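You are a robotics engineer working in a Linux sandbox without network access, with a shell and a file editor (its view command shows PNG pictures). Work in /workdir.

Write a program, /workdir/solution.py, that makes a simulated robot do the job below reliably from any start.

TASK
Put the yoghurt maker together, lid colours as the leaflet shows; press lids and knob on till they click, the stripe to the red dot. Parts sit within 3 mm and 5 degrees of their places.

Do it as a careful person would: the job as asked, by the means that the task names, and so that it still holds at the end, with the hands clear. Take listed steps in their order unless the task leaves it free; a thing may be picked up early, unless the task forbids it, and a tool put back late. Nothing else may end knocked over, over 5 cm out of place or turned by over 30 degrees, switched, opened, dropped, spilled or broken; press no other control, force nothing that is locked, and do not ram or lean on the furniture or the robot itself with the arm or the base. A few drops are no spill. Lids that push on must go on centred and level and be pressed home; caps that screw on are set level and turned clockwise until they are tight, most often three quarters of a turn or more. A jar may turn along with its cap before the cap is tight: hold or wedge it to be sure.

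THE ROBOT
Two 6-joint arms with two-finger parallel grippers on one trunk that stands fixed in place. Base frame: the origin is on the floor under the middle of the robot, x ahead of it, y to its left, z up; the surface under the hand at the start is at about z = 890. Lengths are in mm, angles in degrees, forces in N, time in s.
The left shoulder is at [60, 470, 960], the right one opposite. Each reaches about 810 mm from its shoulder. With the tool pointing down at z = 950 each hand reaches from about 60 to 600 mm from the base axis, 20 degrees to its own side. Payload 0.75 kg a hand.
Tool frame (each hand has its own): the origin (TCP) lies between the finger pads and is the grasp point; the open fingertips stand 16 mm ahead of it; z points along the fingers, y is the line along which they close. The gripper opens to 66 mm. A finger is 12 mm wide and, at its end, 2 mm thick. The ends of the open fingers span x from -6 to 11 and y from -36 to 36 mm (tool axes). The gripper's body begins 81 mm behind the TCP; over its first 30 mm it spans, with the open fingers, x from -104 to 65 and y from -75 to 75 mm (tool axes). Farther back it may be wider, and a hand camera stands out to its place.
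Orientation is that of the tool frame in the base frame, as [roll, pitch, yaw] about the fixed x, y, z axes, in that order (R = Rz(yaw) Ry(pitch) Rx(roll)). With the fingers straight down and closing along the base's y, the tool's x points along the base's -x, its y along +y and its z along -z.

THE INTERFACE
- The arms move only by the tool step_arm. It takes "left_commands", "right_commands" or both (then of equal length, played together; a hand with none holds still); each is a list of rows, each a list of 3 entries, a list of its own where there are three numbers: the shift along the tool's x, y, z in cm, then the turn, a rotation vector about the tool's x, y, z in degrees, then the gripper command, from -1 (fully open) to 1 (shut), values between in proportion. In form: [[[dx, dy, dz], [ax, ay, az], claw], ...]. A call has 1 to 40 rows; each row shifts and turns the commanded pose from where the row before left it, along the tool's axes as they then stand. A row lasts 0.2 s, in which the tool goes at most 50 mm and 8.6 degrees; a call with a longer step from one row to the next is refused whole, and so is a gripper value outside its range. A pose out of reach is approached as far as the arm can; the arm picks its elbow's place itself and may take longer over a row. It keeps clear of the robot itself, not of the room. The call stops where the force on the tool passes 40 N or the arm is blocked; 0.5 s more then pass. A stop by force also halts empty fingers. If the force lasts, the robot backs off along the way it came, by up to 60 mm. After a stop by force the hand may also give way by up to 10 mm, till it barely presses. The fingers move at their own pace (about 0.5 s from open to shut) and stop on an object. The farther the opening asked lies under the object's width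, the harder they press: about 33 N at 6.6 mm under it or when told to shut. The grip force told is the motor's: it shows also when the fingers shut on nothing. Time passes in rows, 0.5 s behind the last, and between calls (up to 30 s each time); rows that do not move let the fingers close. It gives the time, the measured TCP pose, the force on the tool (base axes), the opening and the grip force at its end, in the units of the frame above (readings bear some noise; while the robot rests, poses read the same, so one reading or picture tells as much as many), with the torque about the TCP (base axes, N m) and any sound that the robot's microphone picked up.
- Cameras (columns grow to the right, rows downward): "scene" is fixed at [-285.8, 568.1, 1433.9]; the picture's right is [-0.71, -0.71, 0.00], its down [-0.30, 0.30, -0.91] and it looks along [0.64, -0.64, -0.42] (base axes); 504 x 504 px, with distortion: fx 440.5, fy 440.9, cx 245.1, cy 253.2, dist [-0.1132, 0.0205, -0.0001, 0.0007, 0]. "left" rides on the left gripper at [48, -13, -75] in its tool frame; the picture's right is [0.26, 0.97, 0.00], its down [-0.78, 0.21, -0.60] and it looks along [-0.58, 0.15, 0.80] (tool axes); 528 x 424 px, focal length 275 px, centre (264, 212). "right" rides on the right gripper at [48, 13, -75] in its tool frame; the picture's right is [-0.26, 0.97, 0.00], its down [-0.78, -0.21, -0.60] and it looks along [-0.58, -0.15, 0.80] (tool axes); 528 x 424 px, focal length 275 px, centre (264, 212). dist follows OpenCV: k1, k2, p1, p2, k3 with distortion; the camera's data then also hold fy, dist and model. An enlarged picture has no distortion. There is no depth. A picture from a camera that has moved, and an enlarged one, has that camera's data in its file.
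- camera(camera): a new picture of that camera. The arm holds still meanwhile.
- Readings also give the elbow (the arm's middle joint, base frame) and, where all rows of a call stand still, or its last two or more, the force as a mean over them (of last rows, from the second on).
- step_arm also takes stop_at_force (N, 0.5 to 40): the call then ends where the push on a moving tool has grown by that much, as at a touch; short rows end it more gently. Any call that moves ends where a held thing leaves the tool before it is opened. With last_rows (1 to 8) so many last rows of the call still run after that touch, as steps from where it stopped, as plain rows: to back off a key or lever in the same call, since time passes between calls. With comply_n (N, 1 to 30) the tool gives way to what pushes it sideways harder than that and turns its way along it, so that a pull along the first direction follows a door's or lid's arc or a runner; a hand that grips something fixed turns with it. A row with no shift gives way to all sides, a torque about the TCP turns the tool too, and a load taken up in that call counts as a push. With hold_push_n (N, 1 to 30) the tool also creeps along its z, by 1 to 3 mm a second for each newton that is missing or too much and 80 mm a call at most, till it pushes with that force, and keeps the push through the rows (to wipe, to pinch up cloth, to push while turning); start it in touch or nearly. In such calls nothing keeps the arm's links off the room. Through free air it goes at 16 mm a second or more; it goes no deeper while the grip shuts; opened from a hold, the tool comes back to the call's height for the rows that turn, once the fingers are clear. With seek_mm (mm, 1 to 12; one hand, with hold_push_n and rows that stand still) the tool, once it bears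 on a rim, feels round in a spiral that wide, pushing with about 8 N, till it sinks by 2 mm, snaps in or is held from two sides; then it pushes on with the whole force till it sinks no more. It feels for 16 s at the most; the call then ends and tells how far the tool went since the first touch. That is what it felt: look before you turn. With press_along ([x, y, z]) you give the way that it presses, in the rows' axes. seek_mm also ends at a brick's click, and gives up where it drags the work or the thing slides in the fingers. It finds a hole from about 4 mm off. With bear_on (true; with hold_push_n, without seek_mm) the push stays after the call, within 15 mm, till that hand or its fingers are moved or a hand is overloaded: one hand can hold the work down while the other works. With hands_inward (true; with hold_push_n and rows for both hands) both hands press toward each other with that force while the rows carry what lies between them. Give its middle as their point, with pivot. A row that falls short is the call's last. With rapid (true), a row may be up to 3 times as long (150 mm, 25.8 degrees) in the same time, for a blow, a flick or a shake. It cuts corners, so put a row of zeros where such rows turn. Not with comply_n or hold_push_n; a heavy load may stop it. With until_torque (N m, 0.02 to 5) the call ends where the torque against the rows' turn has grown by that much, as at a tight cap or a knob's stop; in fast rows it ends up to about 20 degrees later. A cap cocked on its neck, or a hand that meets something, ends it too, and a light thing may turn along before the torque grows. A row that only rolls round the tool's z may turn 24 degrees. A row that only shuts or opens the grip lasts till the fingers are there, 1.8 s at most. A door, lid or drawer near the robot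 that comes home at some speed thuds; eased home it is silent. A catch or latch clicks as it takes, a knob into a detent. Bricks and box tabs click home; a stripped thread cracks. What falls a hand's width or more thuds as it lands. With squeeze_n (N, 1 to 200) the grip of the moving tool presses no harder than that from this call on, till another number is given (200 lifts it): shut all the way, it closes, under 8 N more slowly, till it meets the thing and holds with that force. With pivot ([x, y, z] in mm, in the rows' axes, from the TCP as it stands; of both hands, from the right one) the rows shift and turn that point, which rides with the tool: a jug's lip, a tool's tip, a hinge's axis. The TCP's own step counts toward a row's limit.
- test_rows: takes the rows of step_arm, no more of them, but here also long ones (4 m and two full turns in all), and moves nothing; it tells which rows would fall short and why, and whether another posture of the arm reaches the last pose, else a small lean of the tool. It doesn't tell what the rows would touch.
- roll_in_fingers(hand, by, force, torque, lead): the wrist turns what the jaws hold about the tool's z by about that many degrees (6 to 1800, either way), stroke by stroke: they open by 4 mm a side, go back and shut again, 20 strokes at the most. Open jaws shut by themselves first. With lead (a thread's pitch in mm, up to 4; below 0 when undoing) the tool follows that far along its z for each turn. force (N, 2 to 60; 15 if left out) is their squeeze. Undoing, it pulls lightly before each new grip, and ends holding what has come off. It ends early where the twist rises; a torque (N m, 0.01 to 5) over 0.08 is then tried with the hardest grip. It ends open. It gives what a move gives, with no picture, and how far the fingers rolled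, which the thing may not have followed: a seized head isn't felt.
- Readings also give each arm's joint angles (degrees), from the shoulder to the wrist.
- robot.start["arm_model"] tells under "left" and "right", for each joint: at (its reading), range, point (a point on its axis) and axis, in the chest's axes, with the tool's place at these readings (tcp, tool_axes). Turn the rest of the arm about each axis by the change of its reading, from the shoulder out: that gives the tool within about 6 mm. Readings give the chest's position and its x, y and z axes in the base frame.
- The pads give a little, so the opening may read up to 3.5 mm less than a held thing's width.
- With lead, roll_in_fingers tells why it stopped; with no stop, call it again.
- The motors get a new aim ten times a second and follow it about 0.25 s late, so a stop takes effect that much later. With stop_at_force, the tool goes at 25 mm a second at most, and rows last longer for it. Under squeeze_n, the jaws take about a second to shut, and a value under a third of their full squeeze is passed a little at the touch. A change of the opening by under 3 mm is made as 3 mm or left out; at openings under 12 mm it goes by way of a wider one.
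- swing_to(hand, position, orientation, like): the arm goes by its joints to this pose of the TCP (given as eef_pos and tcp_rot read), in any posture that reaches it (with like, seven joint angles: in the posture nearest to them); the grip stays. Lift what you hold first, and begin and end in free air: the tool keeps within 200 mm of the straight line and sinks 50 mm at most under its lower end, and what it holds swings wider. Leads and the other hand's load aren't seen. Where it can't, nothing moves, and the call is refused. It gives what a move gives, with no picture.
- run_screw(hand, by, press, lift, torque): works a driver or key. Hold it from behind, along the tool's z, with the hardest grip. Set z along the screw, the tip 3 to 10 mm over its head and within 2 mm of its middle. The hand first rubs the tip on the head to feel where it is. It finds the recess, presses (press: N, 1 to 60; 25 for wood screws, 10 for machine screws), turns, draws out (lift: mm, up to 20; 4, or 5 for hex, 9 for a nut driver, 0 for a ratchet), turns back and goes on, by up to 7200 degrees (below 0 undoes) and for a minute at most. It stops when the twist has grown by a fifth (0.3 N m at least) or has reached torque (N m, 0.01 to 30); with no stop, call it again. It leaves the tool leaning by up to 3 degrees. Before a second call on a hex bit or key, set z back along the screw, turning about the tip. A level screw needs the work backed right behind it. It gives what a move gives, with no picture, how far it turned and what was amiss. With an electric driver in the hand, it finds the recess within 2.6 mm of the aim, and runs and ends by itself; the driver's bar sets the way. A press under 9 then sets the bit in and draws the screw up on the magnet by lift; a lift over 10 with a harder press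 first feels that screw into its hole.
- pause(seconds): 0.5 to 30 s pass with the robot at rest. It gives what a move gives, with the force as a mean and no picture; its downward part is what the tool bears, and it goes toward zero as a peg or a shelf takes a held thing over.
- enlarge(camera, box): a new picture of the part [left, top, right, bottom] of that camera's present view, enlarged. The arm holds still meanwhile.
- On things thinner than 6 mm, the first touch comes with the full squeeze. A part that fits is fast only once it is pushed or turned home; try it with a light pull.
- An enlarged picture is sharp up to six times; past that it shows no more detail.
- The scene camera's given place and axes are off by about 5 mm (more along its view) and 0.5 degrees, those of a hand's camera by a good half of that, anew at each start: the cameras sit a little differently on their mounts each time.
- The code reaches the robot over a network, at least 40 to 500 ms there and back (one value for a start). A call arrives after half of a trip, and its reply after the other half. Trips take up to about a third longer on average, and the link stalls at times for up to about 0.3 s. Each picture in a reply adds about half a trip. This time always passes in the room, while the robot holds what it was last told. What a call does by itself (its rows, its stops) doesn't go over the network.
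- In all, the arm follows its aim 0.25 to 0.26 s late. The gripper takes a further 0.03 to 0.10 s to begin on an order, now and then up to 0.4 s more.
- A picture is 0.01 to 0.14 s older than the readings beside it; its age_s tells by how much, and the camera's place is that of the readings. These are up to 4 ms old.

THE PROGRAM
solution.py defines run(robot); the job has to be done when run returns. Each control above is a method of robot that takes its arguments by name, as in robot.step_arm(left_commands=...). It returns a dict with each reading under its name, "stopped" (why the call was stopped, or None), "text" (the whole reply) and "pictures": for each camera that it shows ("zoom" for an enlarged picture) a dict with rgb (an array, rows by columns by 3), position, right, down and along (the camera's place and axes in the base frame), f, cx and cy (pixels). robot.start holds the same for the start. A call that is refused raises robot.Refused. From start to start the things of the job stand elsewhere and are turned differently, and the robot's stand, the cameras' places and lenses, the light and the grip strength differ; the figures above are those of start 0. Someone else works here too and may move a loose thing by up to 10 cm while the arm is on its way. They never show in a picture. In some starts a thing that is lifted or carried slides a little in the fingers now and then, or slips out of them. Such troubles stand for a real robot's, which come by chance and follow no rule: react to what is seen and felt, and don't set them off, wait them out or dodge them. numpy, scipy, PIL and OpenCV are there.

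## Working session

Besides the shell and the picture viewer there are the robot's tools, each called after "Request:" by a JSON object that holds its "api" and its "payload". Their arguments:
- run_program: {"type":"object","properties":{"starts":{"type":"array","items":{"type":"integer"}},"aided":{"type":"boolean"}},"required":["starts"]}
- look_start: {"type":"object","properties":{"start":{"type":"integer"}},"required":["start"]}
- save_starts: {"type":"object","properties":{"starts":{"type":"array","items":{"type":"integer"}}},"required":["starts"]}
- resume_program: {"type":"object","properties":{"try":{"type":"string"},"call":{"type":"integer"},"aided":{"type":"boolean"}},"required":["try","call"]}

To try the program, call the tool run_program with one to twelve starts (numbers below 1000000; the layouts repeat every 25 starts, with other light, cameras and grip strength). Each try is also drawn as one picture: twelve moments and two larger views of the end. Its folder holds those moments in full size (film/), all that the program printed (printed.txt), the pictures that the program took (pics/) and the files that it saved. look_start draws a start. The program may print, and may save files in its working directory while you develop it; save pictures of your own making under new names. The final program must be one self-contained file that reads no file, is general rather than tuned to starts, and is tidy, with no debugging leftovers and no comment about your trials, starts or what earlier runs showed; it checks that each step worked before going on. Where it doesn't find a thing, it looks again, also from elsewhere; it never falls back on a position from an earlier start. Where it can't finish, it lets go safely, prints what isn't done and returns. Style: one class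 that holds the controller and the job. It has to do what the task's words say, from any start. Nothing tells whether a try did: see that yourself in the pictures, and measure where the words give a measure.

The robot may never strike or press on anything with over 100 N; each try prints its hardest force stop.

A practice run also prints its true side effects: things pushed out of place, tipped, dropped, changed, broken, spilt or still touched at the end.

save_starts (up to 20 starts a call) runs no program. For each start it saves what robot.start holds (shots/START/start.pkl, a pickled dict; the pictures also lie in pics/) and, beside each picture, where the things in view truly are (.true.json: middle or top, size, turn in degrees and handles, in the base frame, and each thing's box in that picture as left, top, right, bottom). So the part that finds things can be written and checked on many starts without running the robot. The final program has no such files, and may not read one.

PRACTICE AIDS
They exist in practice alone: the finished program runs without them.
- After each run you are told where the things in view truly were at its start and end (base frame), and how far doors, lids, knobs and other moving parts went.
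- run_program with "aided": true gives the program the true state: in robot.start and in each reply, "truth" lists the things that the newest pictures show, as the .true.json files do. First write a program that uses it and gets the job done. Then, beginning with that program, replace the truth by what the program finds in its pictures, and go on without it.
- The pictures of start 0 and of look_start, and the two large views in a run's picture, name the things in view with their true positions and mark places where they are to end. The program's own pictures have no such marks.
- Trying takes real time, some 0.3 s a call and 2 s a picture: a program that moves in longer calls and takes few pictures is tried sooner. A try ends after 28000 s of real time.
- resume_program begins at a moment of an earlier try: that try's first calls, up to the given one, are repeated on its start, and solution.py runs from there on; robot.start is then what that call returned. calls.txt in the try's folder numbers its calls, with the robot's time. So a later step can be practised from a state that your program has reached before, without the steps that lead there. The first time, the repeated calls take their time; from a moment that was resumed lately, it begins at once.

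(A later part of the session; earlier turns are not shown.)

```bash
cd /workdir && cat src/a_head.py && cat build.sh && cat tools/ed.py
```

```text
"""Puts a yoghurt maker together with two soft-jointed arms and their hand cameras.

Lengths are in mm, angles in degrees, forces in N. Each arm works in the robot's base frame as
that arm measures it, after it has calibrated itself on the maker's ring of wells.
"""
import itertools
from contextlib import suppress
from types import SimpleNamespace as Record

import cv2
import numpy as np
from scipy.optimize import least_squares
from scipy.spatial.transform import Rotation

UP = np.array([0.0, 0.0, 1.0])
TABLE = 890.0
TRAY = TABLE + 4
CLEAR = TABLE + 124                 # nothing on the table stands this high

# The arms.
JOINTS = [0, 1, 3, 4, 5, 6]         # the readings that belong to real joints
SHOULDER = np.eye(6)[1]
STIFFNESS = np.array([2.5, 4.3, 5.5, 5.0, 5.0, 5.0])      # N m for a degree
PAD = np.array([2.6, 0.0, 12.0])    # where the fingers hold a thing, in the tool frame
TIP = np.array([-2.4, 0.0, 15.5])   # the edge of the shut fingers that presses
OPEN = 66.0
# The corners of a finger; y counts outward from its pad.
FINGER = np.array([[7.7, 0.8, 15.5], [-2.4, 0.4, 15.5], [19.8, 23.4, -40], [-30.3, 9, -50],
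                   [25, 4, -46], [25, 34, -46], [25, 36, -62], [-25, 36, -62], [-25, 7, -62]])

# The maker's base. Its x axis points from the panel to the back.
BASE_RADIUS = 114.0
WELL_TOP, FLOOR, PANEL = TABLE + 46, TABLE + 36, TABLE + 31
WELLS = np.array([[0.0, 0.0]] + [[72 * np.cos(a), 72 * np.sin(a)] for a in np.radians(range(30, 360, 60))])
DOT, SHAFT = np.array([-119.1, 0.0]), np.array([-142.0, 0.0])

# The kinds of parts. A part is found by its rim (radii and bright sides) and measured by its edges
# (radius, depth under the top, bright side), which must show at least so clearly. hold is how far
# under the top the pads go, width what the gripper then reads, opening how far it opens before.
WELL = Record(rim=((26.0, 1), (28.8, -1)), edges=((26.0, 1.6, 1), (28.8, 0.0, -1)), clearly=0.33,
              hold=4.5, width=55.5, opening=OPEN)
JAR = Record(rim=((20.6, 1), (23.2, -1)), edges=((19.9, 0.0, 1),), clearly=0.26,
             radius=25, height=68, hold=17, width=48.8, opening=62)
LID = Record(rim=((25.9, 0),), edges=((25.9, 0.5, 0),), clearly=0.45,
             radius=26, height=13, hold=5.5, width=50.1, opening=OPEN)
KNOB = Record(rim=((17.2, 1),), edges=((16.45, 12.5, 1), (16.6, 24.8, 1)), clearly=0.45,
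              radius=17, height=24, hold=10, width=10.8, opening=26)
COVER = Record(rim=((16.1, -1),), edges=((15.55, 0.5, -1),), clearly=0.45,
               radius=17, height=109, hold=11, width=32.3, opening=56)
JAR_TOP = FLOOR + JAR.height
LID_TOP = JAR_TOP + 4

# The lids that are not black: hue and least saturation.
COLOURS = {'red': (0, 0.4), 'orange': (25, 0.3), 'yellow': (52, 0.2), 'green': (135, 0.15),
           'blue': (218, 0.36), 'purple': (272, 0.3)}


def unit(v):
    return v / (np.linalg.norm(v, axis=-1, keepdims=True) + 1e-12)


def turn(rotvec):
    """The matrix of a rotation vector in degrees."""
    return cv2.Rodrigues(np.radians(np.asarray(rotvec, float)))[0]


def turn_of(matrix):
    """The rotation vector, in degrees, of a matrix."""
    return np.degrees(Rotation.from_matrix(matrix).as_rotvec())


def nearest_rotation(matrix):
    u, _, v = np.linalg.svd(matrix)
    return u @ v


def heading(degrees):
    return np.array([np.cos(np.radians(degrees)), np.sin(np.radians(degrees)), 0.0])


def bearing(v):
    return float(np.degrees(np.arctan2(v[1], v[0])))


def wrap(degrees):
    return (degrees + 180.0) % 360.0 - 180.0


def at(xy, z):
    return np.array([xy[0], xy[1], z], float)


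def apart(a, b):
    """The distance of two places as seen from above."""
    return float(np.hypot(a[0] - b[0], a[1] - b[1]))


def circle(centre, radius, z, n=60, bright=0):
    """A level circle as an outline.

    An outline's rows hold a point, the tangent there, and the brighter side: 1 for the right of
    the tangent (a circle's outside), -1 for the left, 0 where it is not known.
    """
    a = np.linspace(0, 2 * np.pi, n, endpoint=False)
    return np.c_[centre[0] + radius * np.cos(a), centre[1] + radius * np.sin(a), np.full(n, z),
                 -np.sin(a), np.cos(a), np.zeros(n), np.full(n, bright)]


def segment(a, b, n=12, bright=0):
    """A straight edge as an outline."""
    a, b = np.asarray(a, float), np.asarray(b, float)
    points = a + np.linspace(0.08, 0.92, n)[:, None] * (b - a)
    return np.c_[points, np.tile(unit(b - a), (n, 1)), np.full(n, bright)]


def placed(outline, rotation, shift, pivot=0.0):
    """The outline turned about the pivot, then shifted."""
    points = (outline[:, :3] - pivot) @ rotation.T + pivot + shift
    return np.c_[points, outline[:, 3:6] @ rotation.T, outline[:, 6]]


def facing(outline, place):
    """For the points of a circle: the slope at which its outer wall is seen from the place."""
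    to_place = place - outline[:, :3]
    return (to_place[:, 0] * outline[:, 4] - to_place[:, 1] * outline[:, 3]) / to_place[:, 2]


def sample(image, pixels):
    """The image's values at fractional pixels; zero outside it."""
    flat = pixels.reshape(-1, 2).astype(np.float32)
    grid = np.vstack([flat, np.zeros((-len(flat) % 256, 2), np.float32)]).reshape(-1, 256, 2)
    values = cv2.remap(image, grid, None, cv2.INTER_LINEAR).reshape((-1,) + image.shape[2:])
    return values[:len(flat)].reshape(pixels.shape[:-1] + image.shape[2:])


def project(view, points):
    v = (np.asarray(points, float) - view.place) @ view.axes
    return view.centre + view.f * v[..., :2] / np.maximum(v[..., 2:], 1.0)


def ray(view, pixels):
    d = (np.asarray(pixels, float) - view.centre) / view.f
    return np.concatenate([d, np.ones(d.shape[:-1] + (1,))], -1) @ view.axes.T


def on_level(view, pixels, z):
    """Where the pixels' rays meet the level z."""
    d = ray(view, pixels)
    return view.place + d * (z - view.place[2]) / np.minimum(d[..., 2:], -1e-3)


def gradients(rgb, blur=0.8):
    """Gradients of the logarithm of each colour, which exposure and cast do not change."""
    light = cv2.GaussianBlur(np.log(rgb.astype(np.float32) + 12), (0, 0), blur)
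    return [cv2.Sobel(light, cv2.CV_32F, *d, ksize=1) / 2 for d in ((1, 0), (0, 1))]


def edge_strength(view, pixels, normals, bright):
    """How clearly, from 0 to 1, edges with these normals and bright sides run through the pixels."""
    gx, gy = sample(view.gradients[0], pixels), sample(view.gradients[1], pixels)
    nx, ny = normals[..., :1], normals[..., 1:]
    across, along = gx * nx + gy * ny, gx * ny - gy * nx
    either = np.sqrt((across ** 2).mean(-1)) - np.sqrt((along ** 2).mean(-1))
    one_way = bright * across.mean(-1) - np.abs(along.mean(-1))
    excess = np.maximum(np.where(bright == 0, either, one_way), 0)
    return excess / (excess + 0.03)


def outline_pixels(view, outline):
    pixels = project(view, outline[:, :3])
    tangent = unit(project(view, outline[:, :3] + 0.1 * outline[:, 3:6]) - pixels)
    return pixels, np.c_[-tangent[:, 1], tangent[:, 0]]


def fit_outline(view, outline, pivot, spread, reach=6.0, mask=None):
    """Moves an outline rigidly onto the picture's edges.

    spread holds the expected size of the shift (3 values) and of the turn about the pivot (3
    values); reach is how many pixels away the edges may lie. The result tells the motion, how
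    clear the edges are there (score), and which share of the outline is in sight (seen).
    """
    mask = view.clear if mask is None else mask
    stiffness = 1 / np.maximum(np.asarray(spread, float), 1e-4) ** 2
    bright = outline[:, 6]
    motion = np.zeros(6)
    for width in np.geomspace(max(reach, 0.7), 0.7, 18):
        moved = placed(outline, turn(motion[3:]), motion[:3], pivot)
        pixels, normals = outline_pixels(view, moved)
        v = (moved[:, :3] - view.place) @ view.axes
        slope = np.c_[normals, -(normals * v[:, :2]).sum(1) / v[:, 2]] * (view.f / v[:, 2:]) @ view.axes.T
        jacobian = np.c_[slope, np.radians(np.cross(moved[:, :3] - pivot - motion[:3], slope))]
        steps = np.linspace(-2.5, 2.5, 21) * width
        probes = pixels[:, None] + steps[:, None] * normals[:, None]
        weights = (edge_strength(view, probes, normals[:, None], bright[:, None]) * sample(mask, probes)) ** 3
        weights *= np.exp(-0.5 * (steps / width) ** 2)
        total = weights.sum(1)
        miss = (weights * steps).sum(1) / (total + 1e-9)
        trust = total / (total + 0.5) / (2 * width) ** 2
        normal = jacobian.T @ (jacobian * trust[:, None]) + np.diag(stiffness)
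        motion += np.linalg.solve(normal, 1.5 * jacobian.T @ (trust * miss) - stiffness * motion)
    pixels, normals = outline_pixels(view, placed(outline, turn(motion[3:]), motion[:3], pivot))
    seen = sample(mask, pixels)
    score = (edge_strength(view, pixels, normals, bright) * seen).sum() / (seen.sum() + 1e-6)
    return Record(shift=motion[:3], turn=turn(motion[3:]), pivot=np.asarray(pivot, float),
                  score=float(score), seen=float(seen.mean()), information=normal - np.diag(stiffness))


def carried(fit, points):
    """Where a fit has carried these points."""
    return (np.asarray(points, float) - fit.pivot) @ fit.turn.T + fit.pivot + fit.shift


def level_grid(corner, size, step=1.0):
    x, y = (corner[i] + step * np.arange(int(size[i] / step)) for i in (0, 1))
    return np.stack(np.meshgrid(x, y, indexing='ij'), -1)


def ring_votes(view, grid, z, edges):
    """For each place of a 1 mm grid: the evidence of a level ring there, and the share in sight.

    edges lists the radius and the bright side of each of the ring's edges.
    """
    pixels = project(view, np.dstack([grid, np.full(grid.shape[:2], z)]))
    seen = cv2.erode(sample(view.clear, pixels), np.ones((3, 3)))
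    along_y, along_x = gradients(sample(cv2.GaussianBlur(view.rgb, (0, 0), 0.6), pixels), 0.6)
    cos2, sin2 = (along_x ** 2 - along_y ** 2).mean(-1), (2 * along_x * along_y).mean(-1)
    scale = seen / (np.hypot(cos2, sin2) + 0.012 ** 2)
    cos1, sin1 = along_x.mean(-1) * np.sqrt(scale), along_y.mean(-1) * np.sqrt(scale)
    n = int(max(r for r, _ in edges)) + 3
    dx, dy = np.mgrid[-n:n + 1, -n:n + 1].astype(np.float32)
    distance = np.hypot(dx, dy) + 1e-6
    dx, dy = dx / distance, dy / distance
    rings = [np.exp(-0.5 * (distance - r) ** 2) for r, _ in edges]
    whole = sum(rings)
    signed = sum(ring * bright for ring, (_, bright) in zip(rings, edges))
    unsigned = sum(ring * (bright == 0) for ring, (_, bright) in zip(rings, edges))

    def summed(field, kernel):
        return cv2.filter2D(field, -1, kernel / whole.sum(), borderType=cv2.BORDER_CONSTANT)

    votes = summed(cos2 * scale, unsigned * (dx ** 2 - dy ** 2)) + summed(sin2 * scale, unsigned * 2 * dx * dy)
    return votes + summed(cos1, signed * dx) + summed(sin1, signed * dy), summed(seen, whole)
#!/bin/sh
cd /workdir
if [ "$1" = final ]; then cat src/a_head.py src/b_find.py src/c_job.py > solution.py; else cat src/a_head.py src/b_find.py src/c_job.py dev/dbg.py $1 > solution.py; fi
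python3 -m py_compile solution.py
class F:
    def __init__(s,p): s.p='/workdir/'+p; s.t=open(s.p).read()
    def __enter__(s): return s
    def __exit__(s,e,*a):
        if e is None: open(s.p,'w').write(s.t)
    def sub(s,a,b,all=False):
        assert s.t.count(a)>=1,a
        assert all or s.t.count(a)==1,('many',a)
        s.t=s.t.replace(a,b)
    def between(s,a,b,new):
        i=s.t.index(a); j=s.t.index(b,i) if b else len(s.t); s.t=s.t[:i]+new+s.t[j:]
```

```bash
cd /workdir && sed -n 272,418p src/c_job.py
```

```text
        return seen if seen and apart(seen.centre, arm.base.centre) < (7 if upright else 3.5) else None

    def calibrate(self, arm):
        """Finds the joints' offsets that make all sightings of the base agree and lie level."""
        stands = list({id(s.base): s.base for s in arm.sightings}.values())

        def misses(x):
            first = arm.sightings[0].readings
            drift = self.where(arm, PAD, first + x[:6]) - self.where(arm, PAD, first)
            rows = [x[:6] / 2.5, drift / 8]
            for s in arm.sightings:
                stand = x[6:].reshape(-1, 3)[[b is s.base for b in stands].index(True)]
                place, axes, _ = kinematics(arm.model, s.readings + x[:6])
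                centre = place + axes @ (arm.lens[0] + arm.lens[1] @ s.centre)
                rows += [(centre - at(stand, WELL_TOP)) / 0.5,
                         turn_of(axes @ arm.lens[1] @ s.axes @ turn([0, 0, -stand[2]])) / 0.25]
            return np.concatenate(rows)

        guess = np.concatenate([arm.offsets] + [[*b.centre[:2], b.yaw] for b in stands])
        x = least_squares(misses, guess, loss='soft_l1', f_scale=2.0).x
        arm.joints, arm.offsets = arm.joints + x[:6] - arm.offsets, x[:6]
        for base, stand in zip(stands, x[6:].reshape(-1, 3)):
            base.centre, base.yaw = at(stand, WELL_TOP), stand[2]

    def sight_base(self, arm):
        """Looks for the base from where the arm stands; an empty one also serves to calibrate."""
        view = self.look(arm)
        empty = self.contents[0] is WELL and not arm.held
        if empty and len(arm.lenses) < 5:
            self.find_lens(arm, view)
            self.posed(arm, view)
        rough = len(arm.sightings) < 2
        spread = [10, 10, 15, 5, 5, 5] if rough else [4, 4, 3, 0.7, 0.7, 2] if empty else [4, 4, 0, 0, 0, 2]
        seen = arm.base and self.fit_base(view, arm.base, spread)
        moved = not seen or not rough and apart(seen.centre, arm.base.centre) > 4
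        seen = seen or self.fit_base(view, search_base(view, self.contents, arm.base.yaw if arm.base else 0), spread)
        if not seen:
            return False
        # The wells look alike every 60 degrees; the red dot tells where the panel is.
        redness = [redness_of_dot(view, Record(centre=seen.centre, yaw=seen.yaw + 60 * k)) for k in range(6)]
        sixths = 60 * np.argmax(redness) if empty and max(redness) > 0.4 else 0
        if moved or sixths or not empty:
            arm.base = Record(centre=at(seen.centre, WELL_TOP), yaw=wrap(seen.yaw + sixths))
        if empty:
            arm.sightings.append(Record(readings=view.readings, base=arm.base,
                                        centre=view.axes.T @ (seen.centre - view.place),
                                        axes=view.axes.T @ seen.axes @ turn([0, 0, sixths])))
            self.calibrate(arm)
        return True

    def find_base(self, arm):
        """Looks for the base from one place after another."""
        for azimuth, radius, tilt in ((42, 570, 46), (48, 480, 36), (34, 600, 56), (52, 580, 50), (30, 480, 40)):
            self.travel(arm, self.outpost(arm, azimuth, radius, CLEAR + 80, tilt))
            if self.sight_base(arm):
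                return
        raise RuntimeError('the base is not in sight')

    def study_base(self, arm, stations):
        """Looks at the base from nearby. A station is a bearing, a distance, a height and a tilt."""
        for aside, beyond, height, tilt in stations:
            offset = arm.base.centre - arm.shoulder
            azimuth, radius = arm.side * bearing(offset) + aside, np.hypot(*offset[:2]) + beyond
            postures = (self.outpost(arm, azimuth, radius - back, CLEAR + height, tilt) for back in range(0, 300, 15))
            self.travel(arm, next((p for p in postures if p is not None), None))
            if not self.sight_base(arm):
                self.find_base(arm)

    def read_leaflet(self):
        arm, readings = self.right, []
        for azimuth, radius, tilt in ((20, 520, 75), (29, 520, 75), (12, 520, 75), (24, 560, 80), (38, 540, 78),
                                      (16, 470, 72), (32, 470, 72), (5, 520, 78), (47, 540, 78)):
            self.travel(arm, self.outpost(arm, azimuth, radius, CLEAR + 110, tilt))
            plan = read_plan(self.robot.enlarge(camera=arm.name, box=[132, 0, 396, 212])['pictures']['zoom']['rgb'])
            if plan in readings:
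                readings = [plan]
                break
            readings += [plan] if plan else []
        if len(readings) != 1:
            raise RuntimeError('the leaflet could not be read')
        self.plan = readings[0]

    def survey(self, arm):
        """Notes the loose parts on the arm's side. Each survey looks from somewhat other places."""
        stations = ((32, 340, 35), (6, 330, 35), (4, 470, 38), (28, 480, 38), (22, 580, 46), (4, 630, 52))
        if arm is self.left:
            stations = ((42, 400, 35), (22, 330, 35), (14, 470, 40), (29, 510, 40))
        aside, beyond = ((0, 0), (-9, -40), (8, -20))[arm.surveys % 3]
        arm.surveys += 1
        views = []
        for azimuth, radius, tilt in stations:
            self.travel(arm, self.outpost(arm, azimuth + aside, radius + beyond, CLEAR + 80, tilt))
            views.append(self.look(arm))
        grid = level_grid((240, -680 if arm is self.right else -120), (660, 800))
        from_base = np.linalg.norm(grid - arm.base.centre[:2], axis=2) - BASE_RADIUS

        def candidates(name, kind, least):
            votes = top_votes(views, grid, TRAY + kind.height, kind) * (from_base > (100 if kind is COVER else 15))
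            return [Record(name=name, kind=kind, top=at(grid[i], TRAY + kind.height), home=None, well=None, vote=votes[i])
                    for i in peaks(votes, least, 22)]

        arm.parts = {}
        for lid in candidates(None, LID, 0.55):
            lid.name = lid_colour(views, lid.top)
            arm.parts.setdefault(lid.name, [lid])
        lids = [found[0].top for found in arm.parts.values()]
        wanted = (('jar', JAR, 0.25, sum(kind is WELL for kind in self.contents)), ('knob', KNOB, 0.5, 2))
        for name, kind, least, count in wanted if arm is self.right else (('cover', COVER, 0.5, 2),):
            free = [part for part in candidates(name, kind, least) if all(apart(part.top, lid) > 35 for lid in lids)]
            arm.parts[name] = free[:count]

    def measure(self, view, part, within):
        """Finds a part near its noted place and notes where it is. Tells whether it was found."""
        kind = part.kind
        border = within + 35
        grid = level_grid(part.top[:2] - border, (2 * border, 2 * border))
        votes = top_votes([view], grid, part.top[2], kind) * (np.linalg.norm(grid - part.top[:2], axis=2) < within)
        spread = [3, 3, 0.2 if kind is JAR and part.top[2] < JAR_TOP - 10 else 4, 0, 0, 8 if kind is KNOB else 0]
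        for i in peaks(votes, 0.15, 12)[:3]:
            top = at(grid[i], part.top[2])
            yaw = stripe_bearing(view, top) if kind is KNOB else 0
            outline = knob_outline(top, yaw, view.place) if kind is KNOB else part_outline(kind, top)
            fit = fit_outline(view, outline, top, spread, 4)
            top = top + fit.shift
            if fit.score > kind.clearly and fit.seen > 0.5 and (
                    kind is not LID or lid_colour([view], top) == part.name):
                part.top, part.yaw = top, yaw + turn_of(fit.turn)[2]
                return True
        return False

    def measure_load(self, arm, view):
        """Notes where the held part now sits in the fingers; tells how far it has slid."""
        held = arm.held
        place, axes, _ = kinematics(arm.model, arm.joints)
        top = place + axes @ held.top
        outline = knob_outline(top, bearing(-axes[:, 0]), view.place) if held.kind is KNOB else part_outline(held.kind, top)
        fit = max((fit_outline(view, outline, top, [4, 4, 4, 0, 0, 0], reach, view.beside_fingers) for reach in (3, 6, 12)),
                  key=lambda fit: fit.score)
        if abs(arm.width - held.kind.width) > 4 or fit.score < 0.3:
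            raise RuntimeError('the part is not seen in the fingers')
        held.top = held.top + axes.T @ fit.shift
        self.posed(arm, view)
        return apart(fit.shift, (0, 0))

    # Picking and placing.

    def noted(self, arm, name):
```

```bash
cd /workdir && cat src/b_find.py && cat dev/dbg.py
```

```text
def peaks(field, least, spacing):
    """The places of a field's local maxima, highest first."""
    field = field.astype(np.float32)
    highest = cv2.dilate(field, np.ones((2 * spacing + 1,) * 2))
    return sorted(map(tuple, np.argwhere((field == highest) & (field > least))), key=lambda i: -field[i])


def top_votes(views, grid, z, kind):
    """For each place of the grid: the evidence in all views of a part whose top lies at z."""
    z -= kind.edges[0][1]
    total, weight = 0.0, 0.25
    for view in views:
        votes, seen = ring_votes(view, grid, z, kind.rim)
        if kind.rim[0][1]:
            votes = votes + 0.5 * ring_votes(view, grid, z, [(radius, 0) for radius, _ in kind.rim])[0]
        steep = np.clip(1.4 - np.linalg.norm(grid - view.place[:2], axis=2) / (view.place[2] - z), 0, 1)
        total = total + steep * cv2.GaussianBlur(cv2.dilate(votes, np.ones((3, 3))), (0, 0), 1.2)
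        weight = weight + steep * seen
    return total / weight


def masked(view, hulls, margin):
    """A mask of the picture without its border and without the hulls of these sets of points."""
    hidden = np.zeros(view.rgb.shape[:2], np.uint8)
    for points in hulls:
        cv2.fillConvexPoly(hidden, cv2.convexHull(project(view, points).astype(np.int32)), 1)
    hidden = cv2.dilate(hidden, np.ones((2 * margin + 1,) * 2))
    hidden[:2] = hidden[-2:] = hidden[:, :2] = hidden[:, -2:] = 1
    return (1 - hidden).astype(np.float32)


def finger_corners(width):
    return [FINGER * [1, side, 1] + [0, side * width / 2, 0] for side in (-1, 1)]


def finger_outline(width):
    return np.vstack([segment(*edge) for a, b, a2, b2, *_ in finger_corners(width)
                      for edge in ((a, b, 14), (a, a + 0.45 * (a2 - a), 20), (b, b + 0.6 * (b2 - b), 20))])


def rectangle(x0, x1, half_width):
    """A level rectangle that is bright inside, as an outline."""
    corners = [(x0, -half_width, 0), (x1, -half_width, 0), (x1, half_width, 0), (x0, half_width, 0)]
    return np.vstack([segment(a, b, int(apart(a, b)), -1) for a, b in zip(corners, corners[1:] + corners[:1])])


def part_outline(kind, top):
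    return np.vstack([circle(top, radius, top[2] - depth, 48, bright) for radius, depth, bright in kind.edges])


def knob_outline(top, yaw, place):
    """The stripe and the disc's contour of a knob as seen from the place."""
    upper, lower = np.split(part_outline(KNOB, top), 2)
    disc = np.vstack([upper[facing(upper, place) < 0], lower[facing(lower, place) >= 0]])
    sight = place - disc[:, :3]
    over_bar = (disc[:, :3] + sight * (top[2] - disc[:, 2:3]) / sight[:, 2:] - top) @ turn([0, 0, yaw])
    disc = disc[(np.abs(over_bar[:, :2]) > [17, 7]).any(1)]
    return np.vstack([disc, placed(rectangle(1.9, 14.45, 1.25), turn([0, 0, yaw]), top)])


def on_base(base, xy, z):
    """A place that is given in the base's own axes."""
    return at(base.centre[:2] + turn([0, 0, base.yaw])[:2, :2] @ xy, z)


def unhidden(outline, place, tops):
    """The part of an outline that the jars with these tops leave in sight from the place."""
    points = outline[:, :3]
    for top in tops:
        reach = (place - points)[:, :2] * ((top[2] - points[:, 2:]) / (place[2] - points[:, 2:]))
        along = np.clip(((top[:2] - points[:, :2]) * reach).sum(1) / ((reach ** 2).sum(1) + 1e-9), 0, 1)
        outline = outline[np.linalg.norm(points[:, :2] + along[:, None] * reach - top[:2], axis=1) > 28]
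        points = outline[:, :3]
    return outline


def base_outline(base, contents, place):
    """The edges of the base and its lids as seen from the place; contents names each well's top part."""
    wells = np.array([on_base(base, xy, WELL_TOP) for xy in WELLS])
    pieces = [circle(base.centre, 102.3, WELL_TOP - 2.2, 120, 1), circle(on_base(base, DOT, 0), 4, PANEL, 20, 1)]
    ledge = circle(base.centre, 113.7, FLOOR - 1, 120, -1)
    pieces.append(ledge[np.linalg.norm(ledge[:, :2] - on_base(base, SHAFT, 0)[:2], axis=1) > 62])
    corners = [on_base(base, xy, PANEL - 3) for xy in ((-110, 48.6), (-173.2, 48.6), (-173.2, -48.6), (-110, -48.6))]
    pieces += [segment(a, b, 14, -1) for a, b in zip(corners, corners[1:])]
    foot = circle(base.centre, 102.3, FLOOR + 0.6, 120, -1)
    between = np.linalg.norm(foot[:, None, :2] - wells[:, :2], axis=2).min(1) > 38
    pieces.append(foot[between & (facing(foot, place) < -0.15)])
    for well in wells[[kind is WELL for kind in contents]]:
        pieces.append(part_outline(WELL, well))
        for radius, _, bright in WELL.edges:
            foot = circle(well, radius, FLOOR + 0.6, 40, -bright)
            pieces.append(foot[facing(foot, place) * bright < -0.15])
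    jars = [at(well, LID_TOP) for well, kind in zip(wells, contents) if kind is not WELL]
    lids = [part_outline(LID, at(well, LID_TOP - 1)) for well, kind in zip(wells, contents) if kind is LID]
    return np.vstack([unhidden(np.vstack(pieces), place, jars)] + lids)


def top_in_base(kind):
    return WELL_TOP if kind is WELL else JAR_TOP if kind is JAR else LID_TOP


def search_base(view, contents, yaw):
    """The likeliest place of the base in a picture, turned by up to 30 degrees from the yaw."""
    half, border = 190, 80
    middle = on_level(view, view.centre, WELL_TOP)
    grid = level_grid(middle[:2] - half - border, (2 * (half + border),) * 2)
    votes = {}
    for kind in contents:
        if id(kind) not in votes:
            field, _ = ring_votes(view, grid, top_in_base(kind), [(radius, 0) for radius, _ in kind.rim])
            votes[id(kind)] = cv2.GaussianBlur(cv2.dilate(field, np.ones((3, 3))), (0, 0), 1.0)
    best, found = -np.inf, None
    for angle, scale in itertools.product(yaw + np.arange(-30, 30, 2), (0.95, 1.0, 1.05)):
        corners = border + np.round(scale * WELLS @ turn([0, 0, angle])[:2, :2].T).astype(int)
        total = sum(votes[id(kind)][x:x + 2 * half, y:y + 2 * half] for kind, (x, y) in zip(contents, corners))
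        x, y = np.unravel_index(total.argmax(), total.shape)
        if total[x, y] > best:
            best, found = total[x, y], Record(centre=at(grid[border + x, border + y], WELL_TOP), yaw=float(angle))
    return found


def redness_of_dot(view, base):
    """How much redder than its surroundings the place of the base's dot is."""
    def redness(radius):
        pixels = project(view, circle(on_base(base, DOT, 0), radius, PANEL, 12)[:, :3])
        rgb = sample(view.rgb, pixels).astype(float)
        return np.log((rgb[:, 0] + 12) / (rgb[:, 1] + 12)) * sample(view.clear, pixels)
    return np.median(redness(1.5)) - np.percentile(redness(8), 80)


def stripe_bearing(view, top):
    """Which way the white stripe points on a knob with this top."""
    grid = level_grid((-20, -20), (40, 40), 0.5)
    light = sample(view.rgb, project(view, top + np.dstack([grid, np.zeros(grid.shape[:2])]))).mean(-1)
    ridge = cv2.GaussianBlur(light, (0, 0), 1.6) - cv2.GaussianBlur(light, (0, 0), 5.5)
    ridge[np.linalg.norm(grid, axis=2) > 12] = 0
    return bearing((np.maximum(ridge - 0.6 * ridge.max(), 0)[..., None] * grid).sum((0, 1)))


def hue_and_saturation(rgb):
    hsv = cv2.cvtColor(rgb.astype(np.float32).reshape(-1, 1, 3), cv2.COLOR_RGB2HSV)
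    return hsv[..., 0].reshape(rgb.shape[:-1]), hsv[..., 1].reshape(rgb.shape[:-1])


def nearest_colour(hue):
    """The index in COLOURS of the colour that each hue is nearest to."""
    return np.abs(wrap(hue[..., None] - np.array([h for h, _ in COLOURS.values()]))).argmin(-1)


def lid_colour(views, top):
    points = np.vstack([circle(top, radius, top[2], 12)[:, :3] for radius in (6, 12, 18)])
    samples = []
    for view in views:
        pixels = project(view, points)
        if apart(view.place, top) < 1.2 * (view.place[2] - top[2]):
            samples.extend(sample(view.rgb, pixels)[sample(view.clear, pixels) > 0.9] + 1.0)
    if not samples:
        return None
    hue, saturation = hue_and_saturation(np.median(samples / np.sum(samples, 1, keepdims=True), 0)[None])
    name = list(COLOURS)[nearest_colour(hue)[0]]
    return name if saturation[0] > COLOURS[name][1] else 'black'


def read_plan(rgb):
    """The lids' colours in the order of WELLS, from the leaflet's drawing from above, or None."""
    smooth = cv2.GaussianBlur(rgb.astype(np.float32), (0, 0), 1.2)
    ink = smooth / (cv2.blur(cv2.dilate(smooth, np.ones((81, 81))), (25, 25)) + 1)
    hue, saturation = hue_and_saturation(ink)
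    vivid = ((saturation > 0.3) & (np.ptp(ink, axis=-1) > 0.17)).astype(np.uint8)
    nearest, spots = nearest_colour(hue), []
    for colour in range(len(COLOURS)):
        _, _, stats, centres = cv2.connectedComponentsWithStats(vivid * (nearest == colour), connectivity=4)
        area, box = stats[:, 4], stats[:, 2] * stats[:, 3]
        spots.append(centres[(area >= 25) & (area < 2000) & (area > 0.55 * box)])
    if not all(len(s) for s in spots):
        return None
    corners = np.c_[WELLS[1:], np.ones(6)]
    largest, plan = 0, None
    for first in spots[0]:
        ring = np.array([s[np.linalg.norm(s - first, axis=1).argmin()] for s in spots])
        anticlockwise = np.argsort(np.arctan2(*(ring - ring.mean(0)).T))
        readings = []
        for colours in (np.roll(anticlockwise, step) for step in range(6)):
            mapping = np.linalg.lstsq(corners, ring[colours], rcond=None)[0]
            size = np.sqrt(abs(np.linalg.det(mapping[:2])))
            centre, knob = sample(ink.max(-1), np.array([[0, 0, 1], [*SHAFT, 1]]) @ mapping)
            if np.abs(corners @ mapping - ring[colours]).max() < 8 * size and centre < 0.6:
                readings.append((knob, size, colours))
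        # Of the six ways to turn the drawing, one has the dark knob where the others have paper.
        readings.sort(key=lambda reading: reading[0])
        if len(readings) == 6 and readings[0][0] < 0.6 < 0.85 * readings[1][0] and readings[0][1] > largest:
            _, largest, colours = readings[0]
            plan = ('black',) + tuple(list(COLOURS)[c] for c in colours)
    return plan


def kinematics(model, joints):
    """The tool's place and axes at these joint angles, and its Jacobian (per radian)."""
    rotation, shift, axes, points = np.eye(3), np.zeros(3), [], []
    for axis, point, change in zip(model.axes, model.points, joints - model.joints):
        axes.append(rotation @ axis)
        points.append(rotation @ point + shift)
        step = turn(axis * change)
        shift = shift + rotation @ (point - step @ point)
        rotation = rotation @ step
    place, axes = rotation @ model.place + shift, np.array(axes)
    return place, rotation @ model.tool, np.vstack([np.cross(axes, place - np.array(points)).T, axes.T])


def joints_for(model, place, axes, joints):
    """The joint angles, near these, that come nearest to a pose, and by how far they miss it."""
    joints, weights = np.array(joints, float), np.array([1, 1, 1, 200, 200, 200.0])
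    for _ in range(60):
        reached, turned, jacobian = kinematics(model, joints)
        miss = np.r_[place - reached, np.radians(turn_of(axes @ turned.T))] * weights
        jacobian = jacobian * weights[:, None]
        step = np.degrees(np.linalg.solve(jacobian.T @ jacobian + 4 * np.eye(6), jacobian.T @ miss))
        joints += step * min(1, 15 / (np.abs(step).max() + 1e-9))
        if np.abs(step).max() < 1e-4:
            break
    return joints, np.linalg.norm(miss)


def tilted(degrees):
    """The upward direction in the frame of a tool that leans outward with its camera on top."""
    return np.array([np.sin(np.radians(degrees)), 0, -np.cos(np.radians(degrees))])


def attitude(azimuth, up):
    """Tool axes in which up points upward and x, seen from above, points to the azimuth."""
    ahead = unit(np.array([1.0, 0, 0]) - up[0] * up)
    return turn([0, 0, azimuth]) @ np.array([ahead, np.cross(up, ahead), up])


import pickle, time, traceback
np.set_printoptions(linewidth=250, suppress=True, precision=2)
LOG=open('log.txt','w'); VIEWS=[]; MOVES=[]; TRUTH=[None]; CALLS=[0]; CLOCK=[0]; KNOWN={}
def say(*a): print('[%d %.0f]'%(CALLS[0],CLOCK[0]),*a,file=LOG,flush=True)
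class Spy:
    def __init__(s,r): s._r=r; s.start=r.start; s.Refused=r.Refused; s.last=None; t=r.start.get('truth') or []; [KNOWN.setdefault(x['name'],[]).append(np.array(x['centre'])) for x in (t['things'] if isinstance(t,dict) else t)]
    def __getattr__(s,n):
        def f(**k):
            r=getattr(s._r,n)(**k); CALLS[0]+=1; CLOCK[0]=r.get('clock',CLOCK[0])
            if 'right_eef_pos' in r: s.last=r
            if r.get('truth') is not None: TRUTH[0]=r['truth']['things'] if isinstance(r['truth'],dict) else r['truth']
            if r.get('truth') is not None:
                for t in TRUTH[0]:
                    o=KNOWN.setdefault(t['name'],[])
                    if not any(np.linalg.norm(np.array(t['centre'])-c)<8 for c in o):
                        if CALLS[0]>1 and t['foot_top_z'][0]<900 and (len(o)>=(7 if t['name']=='yoghurt jar' else 1)): say('  #NEWPLACE',t['name'],t['centre'],t['yaw'],t['tilt'])
                        o.append(np.array(t['centre']))
            ex=[l for l in r['text'].split('\n') if l and not l.startswith(('left_','right_','chest','clock')) and 'joints allow' not in l] if n not in('camera','enlarge') else []
            if ex: say('  TEXT',n,ex)
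            return r
        return f
def tnear(name,p):
    T=[t for t in TRUTH[0] or [] if name in t['name']]
    if not T: return ''
    t=min(T,key=lambda t:apart(t['centre'],p)); return 'TRUE %s %s yaw %s tilt %s z %s'%(t['name'][-9:],t['centre'][:2],t['yaw'],t['tilt'],t['foot_top_z'])
KN={id(JAR):'yoghurt jar',id(LID):'lid',id(KNOB):'knob',id(COVER):'cover',id(WELL):'base'}
FITS=[]
_fo=fit_outline
def fit_outline(view,outline,*a,**k):
    f=_fo(view,outline,*a,**k); FITS.append(f)
    if hasattr(view,'fits'): view.fits.append((carried(f,outline[:,:3]).astype(np.float32),f.score,view.place.copy(),view.axes.copy()))
    return f
def fits():
    s=' '.join('(%.2f/%.2f %s)'%(f.score,f.seen,f.shift.round(1)) for f in FITS); FITS.clear(); return s
class Debug(YoghurtMaker):
    def look(s,arm):
        v=super().look(arm); v.fits=[]; v.call=CALLS[0]; v.side=arm.name; v.truth=TRUTH[0]; v.width=arm.width; VIEWS.append(v)
        if len(VIEWS)>8:
            o=VIEWS[-9]
            for k in('gradients','clear','beside_fingers','rgb'): vars(o).pop(k,None)
        if FITS: say('   fits',fits())
        return v
    def glide(s,arm,goal,speed=40,free=True,force=np.zeros(3)):
        q0=arm.joints.copy(); ex=arm.extra_lag.copy(); super().glide(arm,goal,speed,free,force)
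        MOVES.append(dict(call=CALLS[0],side=arm.name,q0=q0,goal=goal,q=arm.joints.copy(),aim=arm.aim+arm.offsets,free=free,ex=ex,held=bool(arm.held),p=s.where(arm),pg=s.where(arm,PAD,goal),sh=arm.shoulder,F=s.robot.last[arm.name+'_ft_force']))
    def hover(s,arm,place,up,height,point=PAD,azimuth=None,tolerance=0.6):
        c=CALLS[0]; super().hover(arm,place,up,height,point,azimuth,tolerance)
        say(' hover',place,'calls',CALLS[0]-c,'miss',(s.where(arm,point,s.swung(arm,arm.joints,place[2],point))-place)[:2],'h %.1f'%(s.where(arm,point)[2]-place[2]),'tilt %.0f'%np.degrees(np.arccos(-up[2])),fits())
        s.place=place
    def lower(s,arm,z,point=PAD,tries=2):
        c=CALLS[0]; r=super().lower(arm,z,point,tries); say(' lower calls',CALLS[0]-c,'above %.1f'%r,'miss',(s.where(arm,point)-s.place)[:2],'F',s.robot.last[arm.name+'_ft_force']); return r
    def press(s,arm,forces):
        p=s.where(arm,TIP); pl=s.play
        def play(a,aims,**k): pl(a,aims,**k); say('  press moved',s.where(arm,TIP)-p,'F',s.robot.last[arm.name+'_ft_force'],s.clicked)
        s.play=play
        try: super().press(arm,forces)
        finally: del s.play
    def grip(s,arm,opening):
        p=s.where(arm); super().grip(arm,opening)
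        if opening==0: say(' grip',arm.width,'moved',s.where(arm)-p)
    def measure(s,view,part,within):
        t=part.top.copy(); r=super().measure(view,part,within); say(' measure',KN[id(part.kind)],r,part.top,'d',part.top-t,fits(),tnear(KN[id(part.kind)],part.top)); return r
    def measure_load(s,arm,view):
        t=arm.held.top.copy()
        try: return super().measure_load(arm,view)
        finally: p=s.where(arm,arm.held.top); say(' load',arm.held.top,'d',arm.held.top-t,'at',p,fits(),tnear(KN[id(arm.held.kind)],p))
    def fit_base(s,view,base,*a):
        r=super().fit_base(view,base,*a); tb=[t for t in TRUTH[0] or [] if 'base' in t['name']]
        say(' base',r and (r.centre,round(r.yaw,1),turn_of(r.axes)[:2]),fits(),*[('TRUE',t['centre'][:2]+30*heading(t['yaw']+90)[:2],t['yaw']+90) for t in tb]); return r
    def release(s,arm):
        say(' release foot',s.where(arm,s.foot(arm))); return super().release(arm)
    def inspect(s,arm,part,within):
        r=super().inspect(arm,part,within); say(' spot',r,getattr(part,'yaw',0)-arm.base.yaw); return r
    def calibrate(s,arm):
        super().calibrate(arm); say(' calib',arm.offsets,arm.base.centre,'lens',arm.lens[0]-arm.mount[0])
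    def survey(s,arm):
        super().survey(arm); say('survey',arm.name,{k:[(*p.top[:2].astype(int).tolist(),round(float(p.vote),2)) for p in v] for k,v in arm.parts.items()})
    def attempt(s,what,step,*a):
        say('==',what); return super().attempt(what,step,*a)
    def recover(s):
        say('!! SETBACK',traceback.format_exc().strip().split('\n')[-1]); super().recover()
def run(robot):
    job=Debug(Spy(robot)); t=time.process_time()
    try: job.assemble()
    finally:
        for v in VIEWS:
            for k in('gradients','clear','beside_fingers','rgb'): vars(v).pop(k,None)
        pickle.dump(dict(views=VIEWS,moves=MOVES,arms=[job.right,job.left]),open('dump.pkl','wb')); say('end cpu',time.process_time()-t,job.plan)
```

```bash
cd /workdir && ls runs | tail -12 && ls runs/020* | head -20; f=$(ls -d runs/020*| sed -n 2p); grep -A28 '== the black lid' $f/log.txt | cut -c1-210
```

```text
019_start2
019_start3
019_start4
020_start0
020_start1
020_start2
020_start3
021_start1
022_start1
023_start1
024_start1
025_start1
runs/020_start0:
calls.txt
dump.pkl
film
film.png
log.txt
pics
printed.txt
solution.py

runs/020_start1:
calls.txt
dump.pkl
film
film.png
log.txt
pics
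printed.txt
solution.py

[413 677] == the black lid
[416 682]  measure lid True [ 393.2  -297.63  909.08] d [1.2  2.37 2.08] (0.91/1.00 [ 0.2 -0.6  2.1]) TRUE k jar lid [385.0, -300.0] yaw -90.0 tilt 0 z [894.0, 907.0]
[418 684]  measure lid True [ 393.58 -297.5   909.09] d [0.38 0.13 0.01] (0.92/1.00 [0.4 0.1 0. ]) TRUE k jar lid [385.0, -300.0] yaw -90.0 tilt 0 z [894.0, 907.0]
[422 690]  hover [ 393.58 -297.5   903.59] calls 3 miss [ 0.52 -0.31] h 21.0 tilt 34 
[424 694]  lower calls 2 above 0.7 miss [ 0.63 -0.03] F [-4.7, -1.8, 2.5]
[425 695]  grip 50.5 moved [ 0.52 -0.55 -0.1 ]
[429 703]  load [4.53 0.44 7.47] d [-0.37  0.44 -0.18] at [ 426.6   -81.63 1034.92] (0.92/0.77 [ 0.2 -0.6 -0.1]) (0.92/0.77 [ 0.2 -0.6 -0.1]) (0.92/0.77 [ 0.2 -0.6 -0.1]) TRUE k jar lid [419.0, -84.0] yaw -70.0
[429 703]  base (array([463.43, -40.11, 936.  ]), 4.3, array([0., 0.])) (0.81/0.46 [0.2 0.5 0. ]) ('TRUE', array([455.93, -40.91]), 4.0)
[433 709]  hover [463.68 -39.03 994.  ] calls 4 miss [ 0.5  -0.24] h 12.0 tilt 34 
[434 709]  load [4.7  0.55 7.56] d [0.17 0.11 0.09] at [ 463.72  -39.5  1019.09] (0.89/0.75 [0.2 0.1 0. ]) (0.89/0.75 [0.2 0.1 0. ]) (0.89/0.75 [0.2 0.1 0. ]) TRUE k jar lid [456.0, -41.0] yaw -70.0 tilt 2 z [1
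[435 711]  lower calls 1 above -0.3 miss [1.41 0.73] F [-5.6, -5.6, 1.8]
[435 711]  release foot [465.09 -38.31 992.73]
[439 716]  base (array([463.18, -40.74, 936.  ]), 4.2, array([-0.,  0.])) (0.86/0.72 [-0.  -0.1  0. ]) ('TRUE', array([455.93, -40.91]), 4.0)
[439 716]  measure lid True [463.18 -39.24 998.49] d [-0.28  0.3   0.49] (0.87/1.00 [-0.3  0.3  0.5]) TRUE k jar lid [456.0, -41.0] yaw -69.0 tilt 0 z [985.0, 998.0]
[439 716]  spot [0.11 1.5 ] -4.232028253869699
[440 718]  grip 0.0 moved [-0.3   0.02  0.42]
[441 720]  hover [463.18 -39.24 998.49] calls 1 miss [0.05 0.58] h 12.6 tilt 34 
[442 722]  lower calls 1 above 2.3 miss [0.73 0.96] F [-3.7, -4.5, 5.0]
[443 724]   TEXT step_arm ['heard: snap']
[443 724]   press moved [-0.01  0.01 -1.61] F [-2.5, -4.6, 21.9] True
[444 726]   press moved [-0.16 -0.14 -1.37] F [-8.7, -11.2, 0.4] True
[446 730] == the yellow lid
[450 740]  measure lid True [380.74 183.22 905.86] d [-1.26 -0.78 -1.14] (0.82/1.00 [-0.3 -0.8 -1.1]) TRUE w jar lid [382.0, 180.0] yaw -89.0 tilt 0 z [894.0, 907.0]
[452 742]  measure lid True [380.96 182.91 905.94] d [ 0.22 -0.31  0.08] (0.82/1.00 [ 0.2 -0.3  0.1]) TRUE w jar lid [382.0, 180.0] yaw -89.0 tilt 0 z [894.0, 907.0]
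[453 743]  hover [380.96 182.91 900.44] calls 1 miss [0.45 0.05] h 20.4 tilt 34 
[454 746]  lower calls 1 above 0.0 miss [ 1.45 -0.47] F [-4.0, 4.1, 2.3]
[455 747]  grip 50.2 moved [ 0.33  0.41 -0.29]
[459 754]  load [ 4.85 -0.13  6.45] d [-0.08 -0.13 -0.16] at [ 361.62   39.56 1037.49] (0.85/0.76 [0.1 0.2 0.1]) (0.85/0.76 [0.1 0.2 0. ]) (0.84/0.76 [0.1 0.2 0. ]) TRUE w jar lid [362.0, 36.0] yaw -101.0 tilt 
[459 754]  base (array([455.9 , -37.86, 936.  ]), 3.7, array([-0.,  0.])) (0.82/0.35 [0.5 0.3 0. ]) ('TRUE', array([455.93, -40.91]), 4.0)
```

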